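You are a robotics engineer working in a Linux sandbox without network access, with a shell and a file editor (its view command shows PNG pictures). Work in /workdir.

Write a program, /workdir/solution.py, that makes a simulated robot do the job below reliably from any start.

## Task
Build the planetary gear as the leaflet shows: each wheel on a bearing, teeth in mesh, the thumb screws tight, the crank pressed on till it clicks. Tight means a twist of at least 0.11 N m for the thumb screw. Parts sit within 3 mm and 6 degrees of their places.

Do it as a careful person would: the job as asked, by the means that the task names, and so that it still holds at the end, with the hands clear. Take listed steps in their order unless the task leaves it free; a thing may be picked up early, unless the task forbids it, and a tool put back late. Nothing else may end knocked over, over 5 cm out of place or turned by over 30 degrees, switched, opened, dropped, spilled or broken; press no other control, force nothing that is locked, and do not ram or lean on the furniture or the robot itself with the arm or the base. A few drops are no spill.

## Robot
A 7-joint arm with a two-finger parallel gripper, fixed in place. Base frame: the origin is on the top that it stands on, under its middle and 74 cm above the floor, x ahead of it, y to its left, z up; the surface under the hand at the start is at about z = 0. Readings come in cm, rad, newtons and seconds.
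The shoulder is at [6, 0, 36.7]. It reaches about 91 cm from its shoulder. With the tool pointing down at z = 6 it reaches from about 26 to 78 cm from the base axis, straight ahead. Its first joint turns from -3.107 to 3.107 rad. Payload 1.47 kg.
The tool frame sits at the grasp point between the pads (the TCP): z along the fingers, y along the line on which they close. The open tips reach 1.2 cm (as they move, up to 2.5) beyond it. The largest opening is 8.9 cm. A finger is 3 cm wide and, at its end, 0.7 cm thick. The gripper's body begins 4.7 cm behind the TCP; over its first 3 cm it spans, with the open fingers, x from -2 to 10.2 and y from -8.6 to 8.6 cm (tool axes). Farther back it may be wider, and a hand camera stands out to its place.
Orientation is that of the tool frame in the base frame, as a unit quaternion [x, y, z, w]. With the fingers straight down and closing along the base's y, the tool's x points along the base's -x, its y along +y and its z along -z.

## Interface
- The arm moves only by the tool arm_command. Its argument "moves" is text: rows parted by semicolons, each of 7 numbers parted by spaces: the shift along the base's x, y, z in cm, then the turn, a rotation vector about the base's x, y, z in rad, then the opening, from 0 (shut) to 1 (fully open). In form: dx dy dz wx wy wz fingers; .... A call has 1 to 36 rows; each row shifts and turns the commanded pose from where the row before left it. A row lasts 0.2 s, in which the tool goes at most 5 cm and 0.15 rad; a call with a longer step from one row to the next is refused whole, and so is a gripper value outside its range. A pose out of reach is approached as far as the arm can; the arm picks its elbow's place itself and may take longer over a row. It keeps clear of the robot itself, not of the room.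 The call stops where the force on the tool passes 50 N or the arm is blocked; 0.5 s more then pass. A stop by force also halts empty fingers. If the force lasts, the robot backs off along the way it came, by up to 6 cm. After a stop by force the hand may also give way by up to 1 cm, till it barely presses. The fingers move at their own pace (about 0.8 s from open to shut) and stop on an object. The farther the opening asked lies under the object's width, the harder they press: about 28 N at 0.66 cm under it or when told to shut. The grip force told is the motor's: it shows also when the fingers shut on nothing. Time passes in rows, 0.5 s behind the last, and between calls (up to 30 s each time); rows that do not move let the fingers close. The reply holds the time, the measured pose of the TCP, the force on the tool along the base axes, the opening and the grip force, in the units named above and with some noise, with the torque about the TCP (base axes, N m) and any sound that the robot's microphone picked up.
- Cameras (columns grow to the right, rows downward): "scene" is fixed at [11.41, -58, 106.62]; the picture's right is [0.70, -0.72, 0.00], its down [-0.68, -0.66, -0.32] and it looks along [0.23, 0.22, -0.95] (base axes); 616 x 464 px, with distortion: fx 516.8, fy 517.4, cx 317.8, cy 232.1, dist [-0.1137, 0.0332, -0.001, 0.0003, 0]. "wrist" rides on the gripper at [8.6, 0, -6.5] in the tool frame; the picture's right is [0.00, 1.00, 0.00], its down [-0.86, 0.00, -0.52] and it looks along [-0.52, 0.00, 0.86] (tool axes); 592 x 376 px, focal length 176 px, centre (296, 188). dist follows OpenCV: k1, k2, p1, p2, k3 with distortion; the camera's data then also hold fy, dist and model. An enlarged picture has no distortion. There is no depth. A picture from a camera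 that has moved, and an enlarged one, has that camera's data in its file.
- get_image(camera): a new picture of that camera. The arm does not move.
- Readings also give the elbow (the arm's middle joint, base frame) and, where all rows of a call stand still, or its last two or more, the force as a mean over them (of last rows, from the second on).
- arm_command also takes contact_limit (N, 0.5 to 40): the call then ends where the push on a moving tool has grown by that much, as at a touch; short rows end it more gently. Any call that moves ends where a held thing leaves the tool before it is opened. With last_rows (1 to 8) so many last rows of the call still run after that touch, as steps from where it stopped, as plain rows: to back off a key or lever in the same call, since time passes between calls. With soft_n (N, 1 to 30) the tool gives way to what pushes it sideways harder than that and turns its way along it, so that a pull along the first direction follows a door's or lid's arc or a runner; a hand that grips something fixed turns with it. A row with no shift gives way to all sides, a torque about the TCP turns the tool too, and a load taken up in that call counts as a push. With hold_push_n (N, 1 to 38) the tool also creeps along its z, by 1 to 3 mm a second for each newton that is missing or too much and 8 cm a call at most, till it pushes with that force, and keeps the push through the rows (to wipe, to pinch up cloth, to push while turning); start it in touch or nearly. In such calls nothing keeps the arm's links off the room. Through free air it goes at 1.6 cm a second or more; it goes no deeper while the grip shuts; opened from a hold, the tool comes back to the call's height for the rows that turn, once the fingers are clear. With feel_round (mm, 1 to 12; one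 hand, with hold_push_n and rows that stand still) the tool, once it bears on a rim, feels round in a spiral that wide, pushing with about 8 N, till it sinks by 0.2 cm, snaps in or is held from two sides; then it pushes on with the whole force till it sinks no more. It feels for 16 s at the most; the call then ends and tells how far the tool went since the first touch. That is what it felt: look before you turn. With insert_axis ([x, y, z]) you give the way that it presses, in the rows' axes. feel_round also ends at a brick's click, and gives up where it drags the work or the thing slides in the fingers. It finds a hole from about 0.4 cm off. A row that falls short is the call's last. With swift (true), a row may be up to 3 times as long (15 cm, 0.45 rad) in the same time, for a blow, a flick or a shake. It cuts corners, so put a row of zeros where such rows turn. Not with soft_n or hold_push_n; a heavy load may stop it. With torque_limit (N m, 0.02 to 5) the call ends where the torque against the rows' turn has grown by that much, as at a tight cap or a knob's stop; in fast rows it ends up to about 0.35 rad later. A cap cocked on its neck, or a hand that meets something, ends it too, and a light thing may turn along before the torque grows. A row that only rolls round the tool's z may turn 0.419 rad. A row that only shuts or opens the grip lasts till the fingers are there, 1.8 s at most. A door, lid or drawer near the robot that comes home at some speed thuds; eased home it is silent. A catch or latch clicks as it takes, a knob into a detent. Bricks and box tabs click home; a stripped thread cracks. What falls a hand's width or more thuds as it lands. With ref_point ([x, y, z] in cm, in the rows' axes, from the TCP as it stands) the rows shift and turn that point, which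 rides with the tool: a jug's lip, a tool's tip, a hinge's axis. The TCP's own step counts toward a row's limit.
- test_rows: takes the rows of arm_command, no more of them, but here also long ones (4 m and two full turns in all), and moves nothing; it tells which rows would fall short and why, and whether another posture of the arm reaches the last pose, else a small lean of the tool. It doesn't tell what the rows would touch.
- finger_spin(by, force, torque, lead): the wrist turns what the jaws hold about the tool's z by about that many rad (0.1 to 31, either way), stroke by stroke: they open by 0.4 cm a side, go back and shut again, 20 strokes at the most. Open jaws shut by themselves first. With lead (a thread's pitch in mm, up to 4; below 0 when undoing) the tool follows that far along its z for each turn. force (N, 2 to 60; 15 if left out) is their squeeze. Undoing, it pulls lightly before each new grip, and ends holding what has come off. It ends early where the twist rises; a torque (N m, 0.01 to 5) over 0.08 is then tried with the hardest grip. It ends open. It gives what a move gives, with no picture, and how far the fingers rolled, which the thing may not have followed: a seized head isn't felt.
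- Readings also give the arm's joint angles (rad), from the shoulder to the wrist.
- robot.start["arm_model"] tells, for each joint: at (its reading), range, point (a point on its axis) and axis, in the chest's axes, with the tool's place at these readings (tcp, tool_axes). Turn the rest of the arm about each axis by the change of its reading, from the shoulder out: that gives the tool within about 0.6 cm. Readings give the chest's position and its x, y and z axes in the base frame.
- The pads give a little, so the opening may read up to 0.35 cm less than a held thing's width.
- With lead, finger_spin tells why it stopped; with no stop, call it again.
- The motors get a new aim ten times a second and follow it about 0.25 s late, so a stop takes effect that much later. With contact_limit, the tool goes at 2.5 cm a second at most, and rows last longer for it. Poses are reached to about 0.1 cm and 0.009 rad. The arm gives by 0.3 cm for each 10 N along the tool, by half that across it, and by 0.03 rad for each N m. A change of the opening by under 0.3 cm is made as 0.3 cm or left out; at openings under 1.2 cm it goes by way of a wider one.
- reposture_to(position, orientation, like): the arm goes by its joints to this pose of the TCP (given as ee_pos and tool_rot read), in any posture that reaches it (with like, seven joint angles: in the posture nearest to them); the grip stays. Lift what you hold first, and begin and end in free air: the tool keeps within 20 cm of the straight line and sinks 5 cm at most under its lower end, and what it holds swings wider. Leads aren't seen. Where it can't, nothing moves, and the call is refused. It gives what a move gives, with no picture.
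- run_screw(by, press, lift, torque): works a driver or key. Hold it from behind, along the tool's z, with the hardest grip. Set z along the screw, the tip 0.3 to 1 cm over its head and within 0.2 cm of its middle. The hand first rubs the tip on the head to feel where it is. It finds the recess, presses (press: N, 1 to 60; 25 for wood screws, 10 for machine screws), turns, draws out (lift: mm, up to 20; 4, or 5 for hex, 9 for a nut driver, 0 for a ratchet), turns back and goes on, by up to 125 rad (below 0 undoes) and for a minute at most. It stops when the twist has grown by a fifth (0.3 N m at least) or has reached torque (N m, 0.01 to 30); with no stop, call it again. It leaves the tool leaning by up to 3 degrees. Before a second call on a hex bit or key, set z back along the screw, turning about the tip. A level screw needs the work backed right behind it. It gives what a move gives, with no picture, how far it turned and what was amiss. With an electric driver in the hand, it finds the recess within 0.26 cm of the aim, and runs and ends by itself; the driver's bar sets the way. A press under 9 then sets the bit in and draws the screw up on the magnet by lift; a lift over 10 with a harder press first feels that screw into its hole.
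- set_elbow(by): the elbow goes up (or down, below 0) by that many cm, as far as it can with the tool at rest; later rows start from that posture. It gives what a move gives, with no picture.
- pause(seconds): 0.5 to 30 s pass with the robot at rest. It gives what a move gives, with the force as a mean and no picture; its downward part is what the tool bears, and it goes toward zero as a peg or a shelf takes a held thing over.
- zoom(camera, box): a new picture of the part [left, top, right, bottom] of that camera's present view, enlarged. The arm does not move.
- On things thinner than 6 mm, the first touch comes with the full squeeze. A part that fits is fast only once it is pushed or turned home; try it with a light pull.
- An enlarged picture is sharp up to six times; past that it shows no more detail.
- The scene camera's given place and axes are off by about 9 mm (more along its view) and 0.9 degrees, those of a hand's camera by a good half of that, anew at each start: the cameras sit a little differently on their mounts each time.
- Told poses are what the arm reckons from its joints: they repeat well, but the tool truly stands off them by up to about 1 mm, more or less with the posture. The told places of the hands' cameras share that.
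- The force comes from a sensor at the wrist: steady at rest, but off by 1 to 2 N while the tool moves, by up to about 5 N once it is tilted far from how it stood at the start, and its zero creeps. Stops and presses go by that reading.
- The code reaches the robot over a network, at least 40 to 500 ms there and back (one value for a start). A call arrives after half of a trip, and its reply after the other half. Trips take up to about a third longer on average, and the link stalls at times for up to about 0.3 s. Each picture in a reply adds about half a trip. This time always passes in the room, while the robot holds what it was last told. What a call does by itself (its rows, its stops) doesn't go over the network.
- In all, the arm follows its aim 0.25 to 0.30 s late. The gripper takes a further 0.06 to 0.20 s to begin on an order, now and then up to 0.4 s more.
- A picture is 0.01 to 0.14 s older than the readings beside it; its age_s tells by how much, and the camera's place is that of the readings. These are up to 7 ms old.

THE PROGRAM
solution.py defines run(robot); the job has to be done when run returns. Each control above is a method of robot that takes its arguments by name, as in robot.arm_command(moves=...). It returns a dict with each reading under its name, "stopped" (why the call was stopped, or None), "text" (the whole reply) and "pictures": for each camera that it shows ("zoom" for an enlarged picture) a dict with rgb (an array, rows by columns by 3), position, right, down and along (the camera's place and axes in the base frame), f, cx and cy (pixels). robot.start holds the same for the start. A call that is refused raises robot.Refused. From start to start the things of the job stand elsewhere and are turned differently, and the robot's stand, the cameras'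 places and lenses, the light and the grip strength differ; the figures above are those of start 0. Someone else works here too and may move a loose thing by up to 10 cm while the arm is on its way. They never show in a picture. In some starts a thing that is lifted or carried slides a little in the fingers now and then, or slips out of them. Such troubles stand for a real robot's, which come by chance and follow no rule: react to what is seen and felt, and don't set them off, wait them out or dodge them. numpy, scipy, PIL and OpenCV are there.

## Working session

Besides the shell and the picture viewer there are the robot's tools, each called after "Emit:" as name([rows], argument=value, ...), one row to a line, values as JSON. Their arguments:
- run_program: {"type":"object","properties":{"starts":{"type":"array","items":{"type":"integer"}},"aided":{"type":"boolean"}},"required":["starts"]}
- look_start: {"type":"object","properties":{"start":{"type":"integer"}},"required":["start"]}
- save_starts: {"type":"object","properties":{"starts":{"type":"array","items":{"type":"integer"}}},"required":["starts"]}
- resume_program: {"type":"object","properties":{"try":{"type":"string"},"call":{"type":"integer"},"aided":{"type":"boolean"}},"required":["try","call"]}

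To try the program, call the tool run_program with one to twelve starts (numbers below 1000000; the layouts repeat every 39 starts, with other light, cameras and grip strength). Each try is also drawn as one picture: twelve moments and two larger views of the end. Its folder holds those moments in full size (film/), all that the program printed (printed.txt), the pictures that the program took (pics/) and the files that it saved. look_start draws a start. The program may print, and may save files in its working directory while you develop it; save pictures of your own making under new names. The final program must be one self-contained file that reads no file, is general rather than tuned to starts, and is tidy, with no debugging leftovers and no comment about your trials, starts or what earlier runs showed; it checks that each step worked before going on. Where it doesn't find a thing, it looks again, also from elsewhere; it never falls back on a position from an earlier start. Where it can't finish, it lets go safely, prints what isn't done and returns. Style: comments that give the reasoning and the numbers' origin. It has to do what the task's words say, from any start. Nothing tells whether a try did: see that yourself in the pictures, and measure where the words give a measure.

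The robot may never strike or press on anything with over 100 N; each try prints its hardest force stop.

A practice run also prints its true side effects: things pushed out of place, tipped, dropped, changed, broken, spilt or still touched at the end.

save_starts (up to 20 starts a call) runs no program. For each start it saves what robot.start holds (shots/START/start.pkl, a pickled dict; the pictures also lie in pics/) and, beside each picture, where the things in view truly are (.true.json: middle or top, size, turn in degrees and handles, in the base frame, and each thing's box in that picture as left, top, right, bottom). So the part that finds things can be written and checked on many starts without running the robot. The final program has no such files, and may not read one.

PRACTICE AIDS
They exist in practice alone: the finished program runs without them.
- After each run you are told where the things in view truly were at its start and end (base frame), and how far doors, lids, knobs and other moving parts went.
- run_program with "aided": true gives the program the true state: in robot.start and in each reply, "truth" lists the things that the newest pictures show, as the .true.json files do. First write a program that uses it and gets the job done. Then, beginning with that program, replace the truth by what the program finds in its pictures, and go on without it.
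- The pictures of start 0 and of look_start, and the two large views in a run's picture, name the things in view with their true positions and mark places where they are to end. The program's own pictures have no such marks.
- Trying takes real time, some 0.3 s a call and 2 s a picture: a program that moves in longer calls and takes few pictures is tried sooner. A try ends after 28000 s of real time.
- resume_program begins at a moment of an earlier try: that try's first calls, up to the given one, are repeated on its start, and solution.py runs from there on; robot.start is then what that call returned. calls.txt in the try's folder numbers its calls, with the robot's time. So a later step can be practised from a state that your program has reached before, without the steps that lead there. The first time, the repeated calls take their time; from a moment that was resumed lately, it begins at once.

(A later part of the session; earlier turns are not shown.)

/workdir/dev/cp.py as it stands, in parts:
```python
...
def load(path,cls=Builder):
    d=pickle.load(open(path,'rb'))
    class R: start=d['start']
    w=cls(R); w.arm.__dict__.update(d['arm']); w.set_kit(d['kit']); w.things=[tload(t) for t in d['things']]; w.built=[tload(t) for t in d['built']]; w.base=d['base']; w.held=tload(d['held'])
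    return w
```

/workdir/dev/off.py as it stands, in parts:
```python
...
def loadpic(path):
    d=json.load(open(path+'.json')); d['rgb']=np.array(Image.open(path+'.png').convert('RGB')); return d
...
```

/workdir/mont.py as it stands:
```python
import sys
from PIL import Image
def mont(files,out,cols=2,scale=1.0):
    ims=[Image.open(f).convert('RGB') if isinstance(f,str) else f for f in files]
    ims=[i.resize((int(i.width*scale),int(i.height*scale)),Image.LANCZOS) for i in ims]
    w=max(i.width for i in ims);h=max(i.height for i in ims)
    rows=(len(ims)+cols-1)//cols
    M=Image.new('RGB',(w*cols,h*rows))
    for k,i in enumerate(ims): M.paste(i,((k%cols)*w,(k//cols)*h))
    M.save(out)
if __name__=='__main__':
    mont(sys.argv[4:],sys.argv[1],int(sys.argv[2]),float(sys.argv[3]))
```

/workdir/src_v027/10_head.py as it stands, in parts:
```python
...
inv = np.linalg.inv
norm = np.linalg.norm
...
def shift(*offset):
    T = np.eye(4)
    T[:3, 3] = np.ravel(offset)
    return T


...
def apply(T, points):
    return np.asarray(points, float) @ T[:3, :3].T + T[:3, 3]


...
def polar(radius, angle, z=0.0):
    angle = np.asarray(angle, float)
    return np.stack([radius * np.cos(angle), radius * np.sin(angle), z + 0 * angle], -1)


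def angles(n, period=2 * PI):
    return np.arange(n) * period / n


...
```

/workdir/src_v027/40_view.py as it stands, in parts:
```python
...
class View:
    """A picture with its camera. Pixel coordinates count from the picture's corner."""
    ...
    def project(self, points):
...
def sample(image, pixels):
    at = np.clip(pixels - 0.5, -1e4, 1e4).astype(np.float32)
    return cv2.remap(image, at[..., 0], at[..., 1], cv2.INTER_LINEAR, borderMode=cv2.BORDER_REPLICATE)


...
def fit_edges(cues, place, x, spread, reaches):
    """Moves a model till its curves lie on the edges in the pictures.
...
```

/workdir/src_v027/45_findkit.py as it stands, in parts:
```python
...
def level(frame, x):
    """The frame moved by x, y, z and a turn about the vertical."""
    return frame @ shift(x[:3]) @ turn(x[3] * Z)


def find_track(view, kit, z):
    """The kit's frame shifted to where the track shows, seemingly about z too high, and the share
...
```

```bash
cd /workdir && cat > dev/t_x.py <<'E'
import sys,os; sys.path.insert(0,'/workdir/dev')
from off import *
K=shift(43.5,-2.2,0); out=[]
for f in glob.glob('/workdir/runs/029_start35/pics/*_zoom.json'):
    n=int(os.path.basename(f).split('_')[0]); d=json.load(open(f)); e=np.array(d['position'])
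    ray=np.array(d['along'])+np.array(d['right'])*(296-d['cx'])/d['f']+np.array(d['down'])*(188-d['cy'])/d['f']
    aim=apply(inv(K),e+ray*(3.5-e[2])/ray[2]); out.append((n,e[2],aim))
for n,z,a in sorted(out,key=first):
    if 50<n<760: print(f'{n}:z{z:.0f}>({a[0]:.0f},{a[1]:.0f})',end=' ')
E
python3 dev/t_x.py; echo; python3 - <<'E'
import glob,os
from PIL import Image
ss=[125,133,129,122,128,32,33,34,36,37,38]
for s in ss:
    fs=sorted(glob.glob(f'/workdir/runs/029_start{s}/pics/*_zoom.png'),key=lambda f:int(os.path.basename(f).split('_')[0]))
    print(fs[-1],end=' ',file=open('/workdir/v/last.txt','a' if s!=125 else 'w'))
E
python3 mont.py v/b.png 4 0.8 $(cat v/last.txt)
```

```text
53:z28>(18,-14) 57:z28>(37,-14) 59:z28>(37,8) 62:z28>(21,8) 64:z28>(5,8) 66:z33>(-11,8) 71:z28>(-29,10) 75:z17>(-11,-15) 77:z16>(-12,-15) 85:z13>(-10,-16) 93:z18>(-1,7) 94:z18>(-0,-1) 113:z18>(1,-1) 134:z17>(-16,-15) 137:z16>(-16,-14) 139:z17>(-17,-21) 141:z17>(-17,-20) 143:z17>(-21,-15) 145:z16>(-21,-16) 152:z13>(-16,-16) 159:z18>(-1,-3) 160:z18>(1,-0) 187:z18>(1,-0) 209:z17>(-22,-15) 212:z17>(-21,-15) 214:z21>(-28,-20) 216:z21>(-27,-20) 222:z12>(-21,-16) 229:z11>(19,4) 238:z16>(21,4) 240:z16>(22,4) 245:z13>(22,4) 252:z18>(-10,-4) 253:z18>(1,-0) 271:z18>(1,-1) 295:z17>(-27,-16) 297:z16>(-26,-16) 304:z10>(-27,-17) 311:z10>(19,4) 320:z16>(21,4) 322:z16>(22,4) 326:z13>(22,3) 332:z18>(-4,-2) 333:z18>(0,-1) 354:z18>(0,-1) 374:z17>(-17,-21) 376:z17>(-16,-21) 382:z11>(-19,-23) 389:z19>(-1,-4) 390:z19>(1,0) 407:z16>(1,-0) 417:z18>(-4,11) 419:z17>(-3,11) 423:z13>(-4,12) 430:z19>(-11,-4) 431:z19>(1,-0) 448:z16>(1,-1) 461:z18>(-20,-7) 464:z16>(-19,-7) 466:z24>(-19,5) 468:z23>(-19,5) 473:z10>(-20,-9) 481:z10>(13,5) 488:z18>(15,6) 490:z17>(16,6) 494:z13>(16,6) 501:z19>(-5,1) 502:z19>(0,-0) 515:z16>(-1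,-0) 525:z24>(1,-1) 528:z17>(7,-22) 530:z17>(8,-22) 533:z15>(6,-20) 540:z22>(-11,2) 541:z22>(1,-0) 570:z22>(1,-1) 585:z21>(1,-0) 604:z21>(1,-0) 624:z28>(-11,-13) 626:z28>(5,-15) 628:z28>(5,7) 631:z33>(-12,7) 633:z24>(1,-0) 635:z20>(-1,-1) 637:z20>(-1,-2) 640:z22>(-2,-1) 647:z22>(-10,5) 648:z22>(1,-1) 678:z22>(1,-1) 696:z22>(1,-1) 714:z22>(1,-1) 734:z28>(-11,-13) 736:z28>(5,-15) 738:z28>(5,7) 740:z33>(-12,7) 742:z24>(1,-0) 745:z20>(-1,-1) 747:z20>(-1,-1) 750:z22>(-2,-1) 757:z22>(-10,5) 758:z22>(1,-1) 
```

View /workdir/v/b.png

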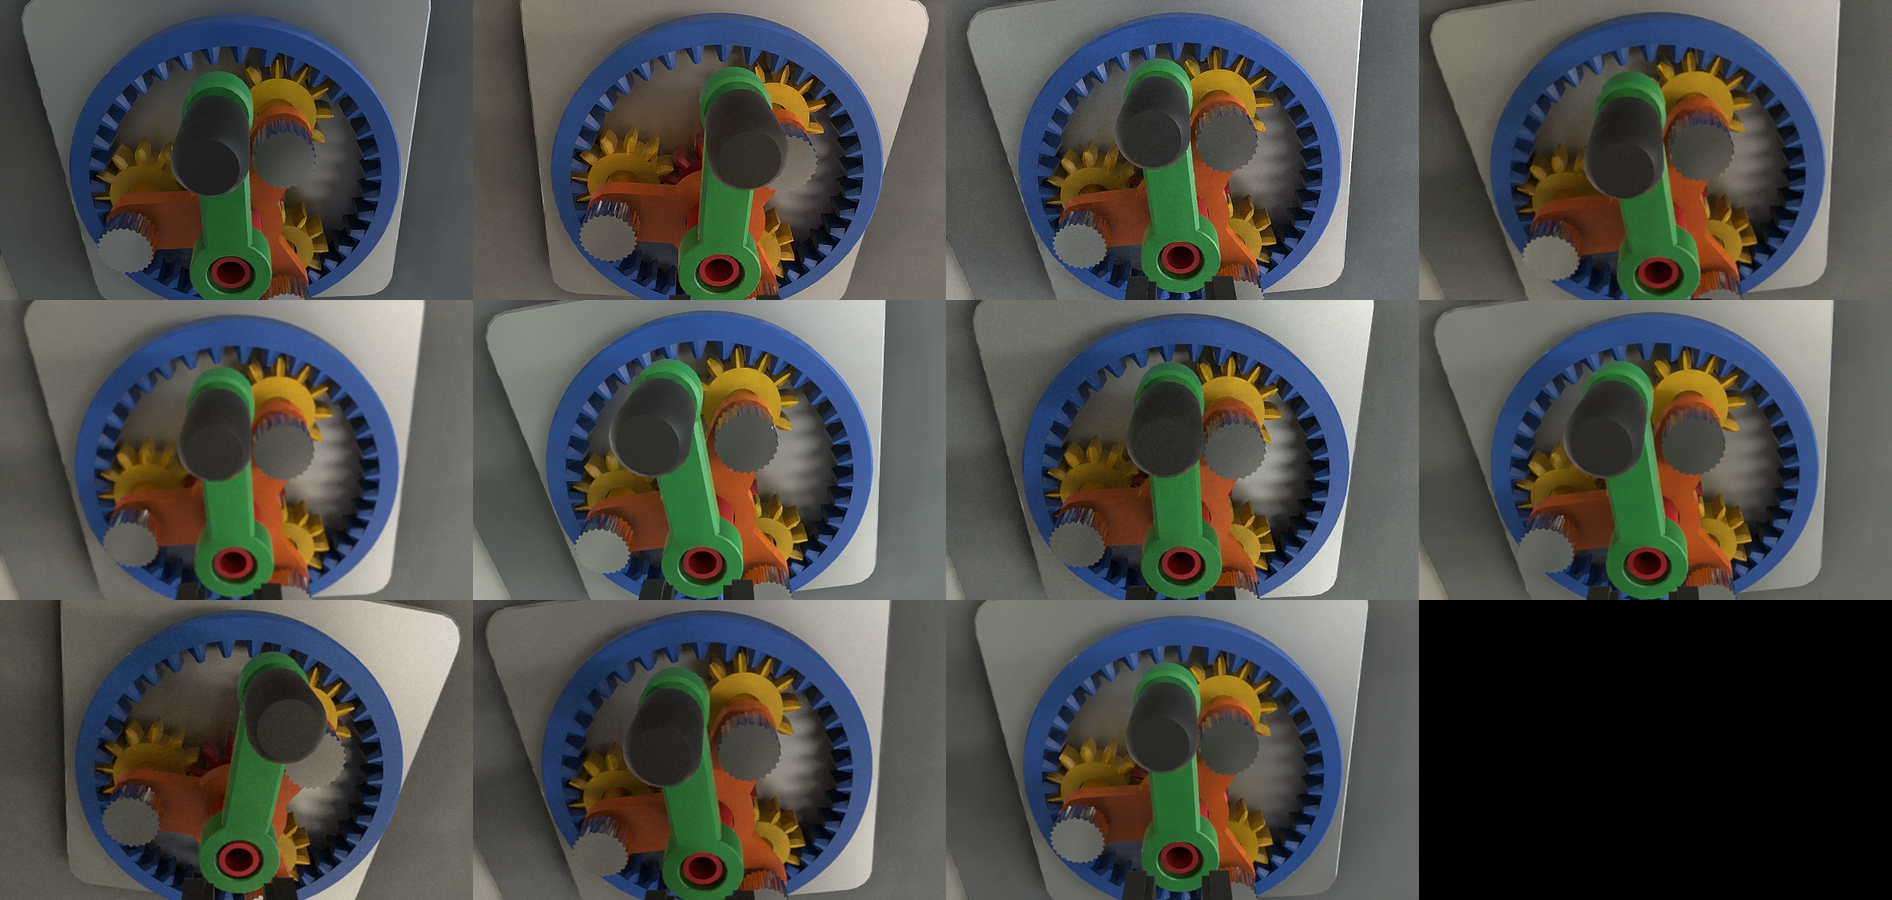

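```bash
cd /workdir && P=runs/029_start35/pics; ls $P | grep -E "^0?(93|94|113)_zoom.png"; python3 mont.py v/a.png 4 0.8 $P/{094,113,160,354,525,540,541,570,585,633,637,742}_zoom.png; sed -n '113,133p;541,570p' runs/029_start35/calls.txt | awk '{printf "%s:%s:%s ",$1,$2,substr($4,1,3)}'
```

```text
093_zoom.png
094_zoom.png
113_zoom.png
113:190.3:arm 114:190.5:zoo 115:192.3:arm 116:192.5:zoo 117:193.8:arm 118:194.0:zoo 119:196.8:arm 120:197.7:arm 121:201.4:rep 122:202.8:arm 123:205.7:arm 124:205.9:zoo 125:207.0:arm 126:208.4:arm 127:209.8:arm 128:211.2:arm 129:216.8:arm 130:217.0:zoo 131:217.4:zoo 132:218.5:arm 133:220.8:arm 541:843.0:arm 542:844.4:arm 543:845.7:arm 544:847.1:arm 545:848.5:arm 546:849.8:arm 547:850.9:arm 548:851.9:arm 549:852.1:zoo 550:853.2:arm 551:854.1:arm 552:855.1:arm 553:856.5:arm 554:857.7:arm 555:859.1:arm 556:860.5:arm 557:861.9:arm 558:863.3:arm 559:864.7:arm 560:866.0:arm 561:867.4:arm 562:868.8:arm 563:870.2:arm 564:871.5:arm 565:872.5:arm 566:874.5:arm 567:878.2:rep 568:881.1:arm 569:881.4:zoo 570:886.1:arm 
```

View /workdir/v/a.png

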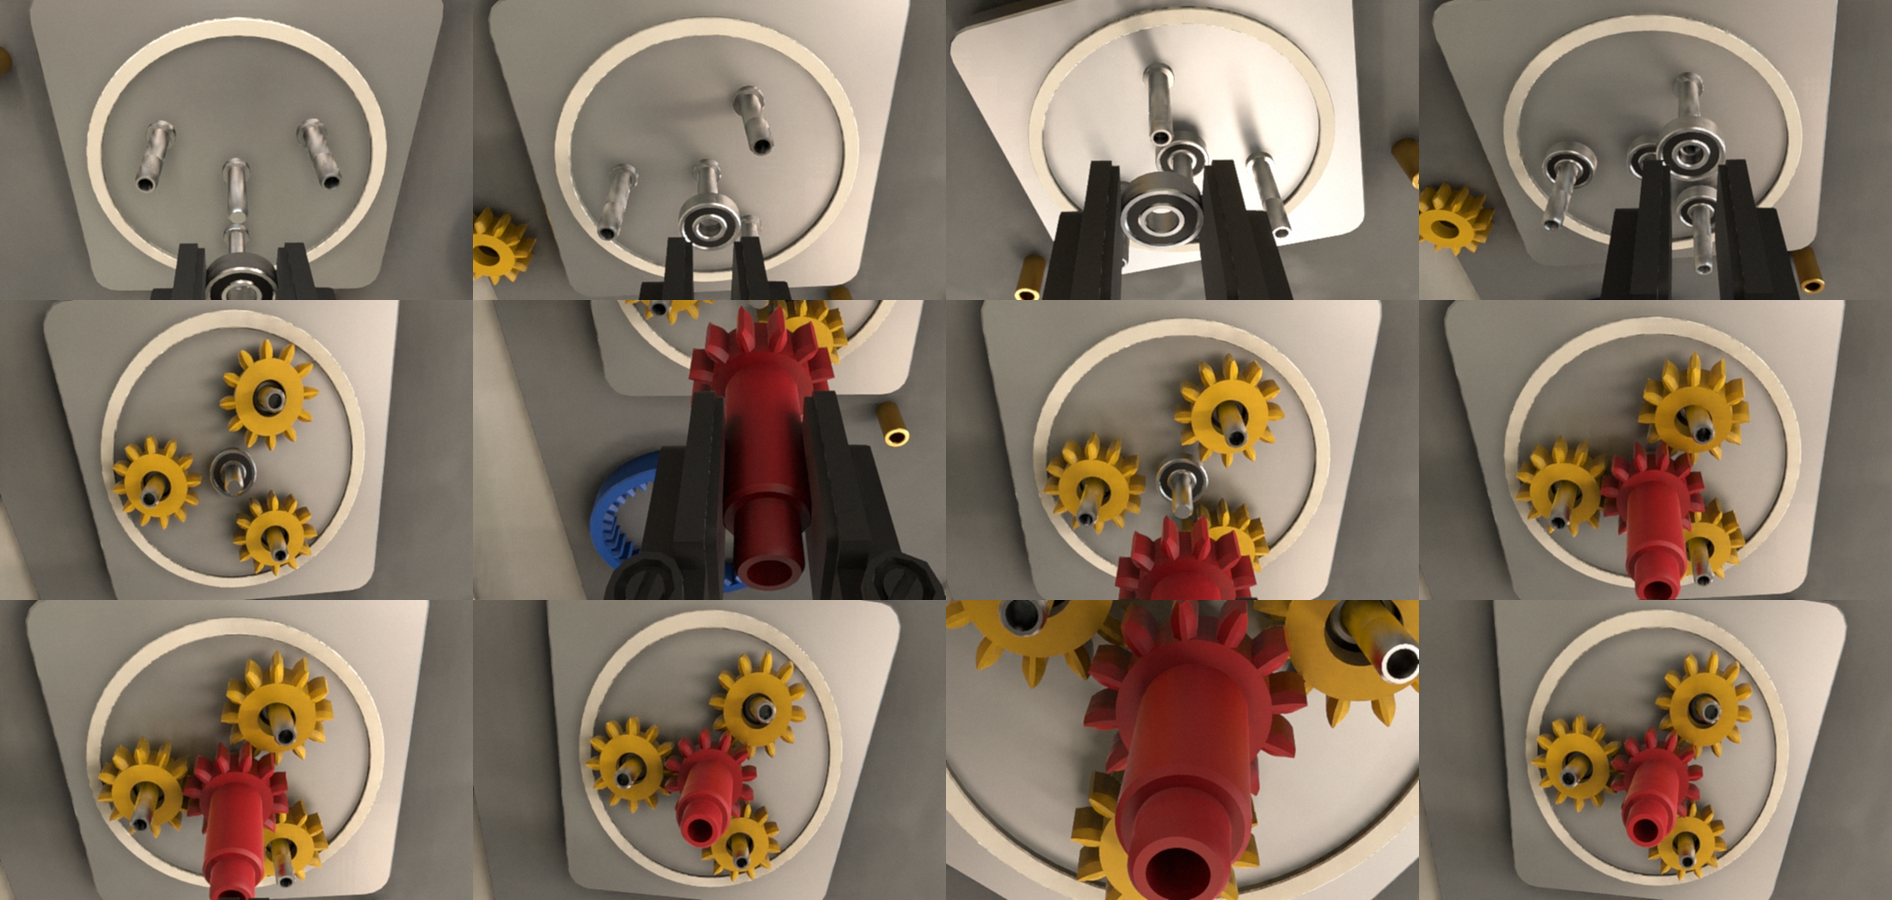

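```bash
cd /workdir && P=runs/029_start35/pics; python3 mont.py v/a.png 3 1.0 $P/{525,541,648,758,635,745}_zoom.png; cmp solution.py runs/029_start35/solution.py && echo "on disk = the file that was run"; grep -nE "open\(|pickle|truth|note\(|import |time\.sleep" solution.py; grep -nEi "#.*(trial|earlier run|start [0-9]|debug|todo|seed)" solution.py; grep -c "print(" solution.py
```

```text
on disk = the file that was run
7:import collections
8:import functools
9:import itertools
11:import cv2
12:import numpy as np
13:from scipy.optimize import least_squares, minimize
14:from scipy.spatial import ConvexHull
15:from scipy.spatial.transform import Rotation
5
```

View /workdir/v/a.png

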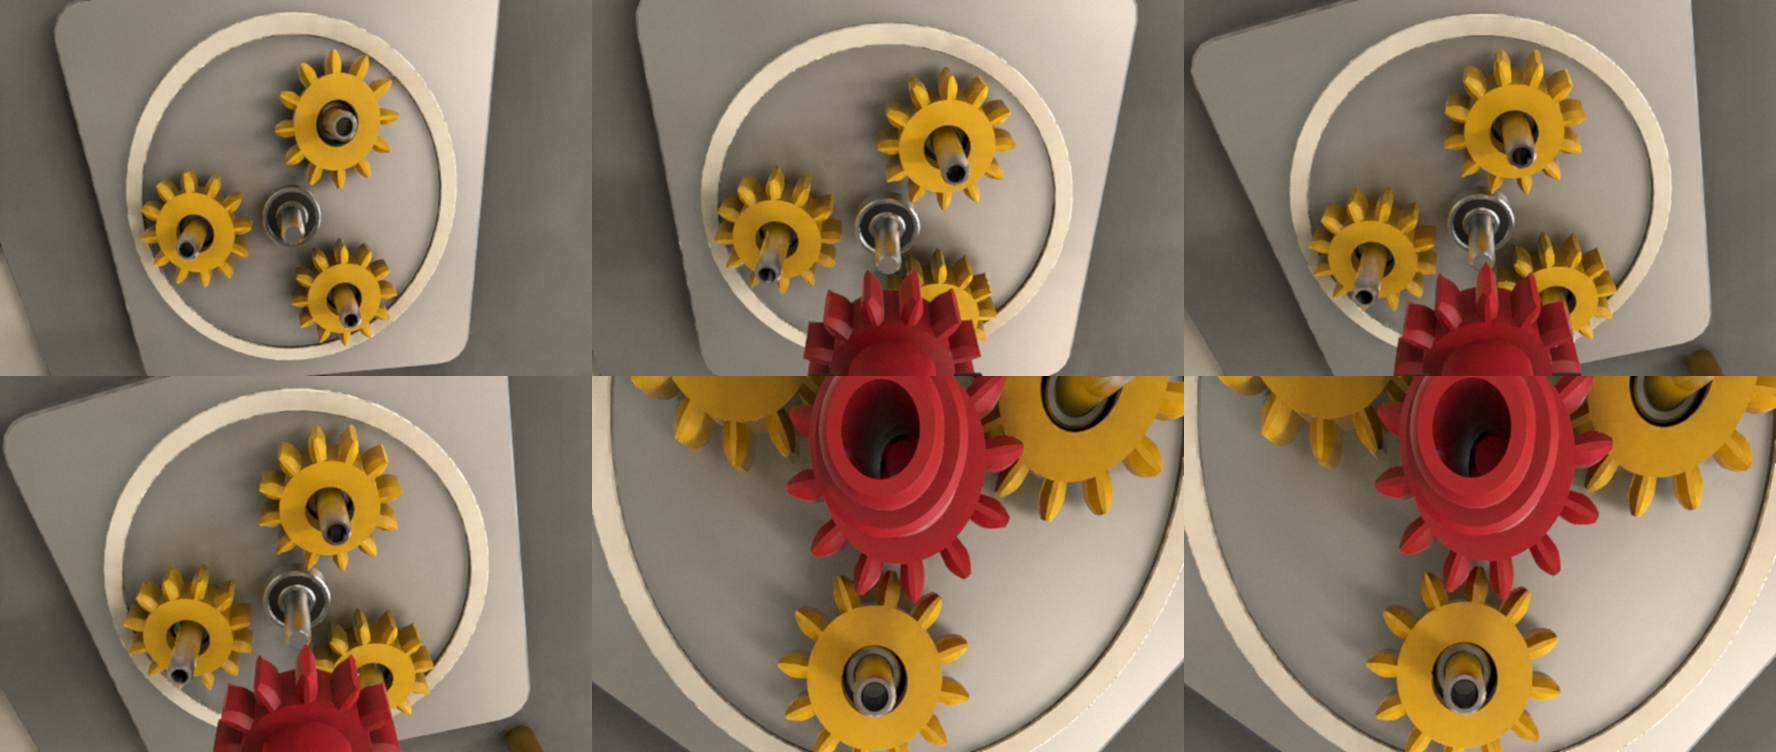

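```bash
cd /workdir && cat > dev/t_x.py <<'E'
import sys,os; sys.path.insert(0,'/workdir/dev')
from off import *
def height(path,K):
    v=View(loadpic(path)); T=K
    T,_=max((find_track(v,K,z) for z in (0,-.7,.7)),key=second)
    cues=[(v,v.light,track_curves,0.03)]
    x,sh=fit_edges(cues,lambda x:level(T,x),np.zeros(4),np.array([.5,.5,1.,.001]),(8,5,3,2,2)); T=level(T,x)
    res=[]
    for z in np.arange(3.3,5.2,.05):
        def ring(r): return sample(v.light,v.project(apply(T,polar(r,angles(72),z)))[None])[0]
        res.append((np.median(ring(1.0))+np.median(ring(.52))-2*np.median(ring(.76)),z))
    return round(sh,2),[(round(float(s),2),round(z,2)) for s,z in sorted(res,reverse=True)[:3]]
K=shift(43.5,-2.2,0)
for n in (160,525,541,648,758): print(35,n,height(f'runs/029_start35/pics/{n}_zoom',K))
for s in (125,128):
    c=0
    for f in sorted(glob.glob(f'runs/029_start{s}/pics/*_zoom.json'),key=lambda f:int(os.path.basename(f).split('_')[0])):
        d=json.load(open(f)); e=np.array(d['position']); n=int(os.path.basename(f).split('_')[0])
        ray=np.array(d['along'])+np.array(d['right'])*(296-d['cx'])/d['f']+np.array(d['down'])*(188-d['cy'])/d['f']
        if n>300 and 21<e[2]<25 and norm(apply(inv(K),e+ray*(3.5-e[2])/ray[2])[:2])<2.5 and c<2: c+=1; print(s,n,height(f[:-5],K))
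E
timeout 100 python3 dev/t_x.py
```

```text
35 160 (np.float64(0.3), [(-0.0, np.float64(5.1)), (-0.0, np.float64(5.05)), (-0.0, np.float64(4.6))])
35 525 (np.float64(1.0), [(1.34, np.float64(3.3)), (1.33, np.float64(3.35)), (1.32, np.float64(3.4))])
35 541 (np.float64(0.84), [(1.6, np.float64(3.55)), (1.58, np.float64(3.6)), (1.58, np.float64(3.5))])
35 648 (np.float64(0.78), [(1.63, np.float64(3.55)), (1.6, np.float64(3.5)), (1.56, np.float64(3.6))])
35 758 (np.float64(0.78), [(1.6, np.float64(3.55)), (1.57, np.float64(3.6)), (1.57, np.float64(3.5))])
125 490 (np.float64(0.96), [(1.59, np.float64(3.45)), (1.58, np.float64(3.4)), (1.58, np.float64(3.5))])
125 506 (np.float64(0.81), [(1.92, np.float64(3.6)), (1.87, np.float64(3.55)), (1.85, np.float64(3.65))])
128 496 (np.float64(0.98), [(1.36, np.float64(3.55)), (1.35, np.float64(3.5)), (1.35, np.float64(3.6))])
128 512 (np.float64(0.84), [(1.55, np.float64(3.6)), (1.55, np.float64(3.65)), (1.54, np.float64(3.55))])
```

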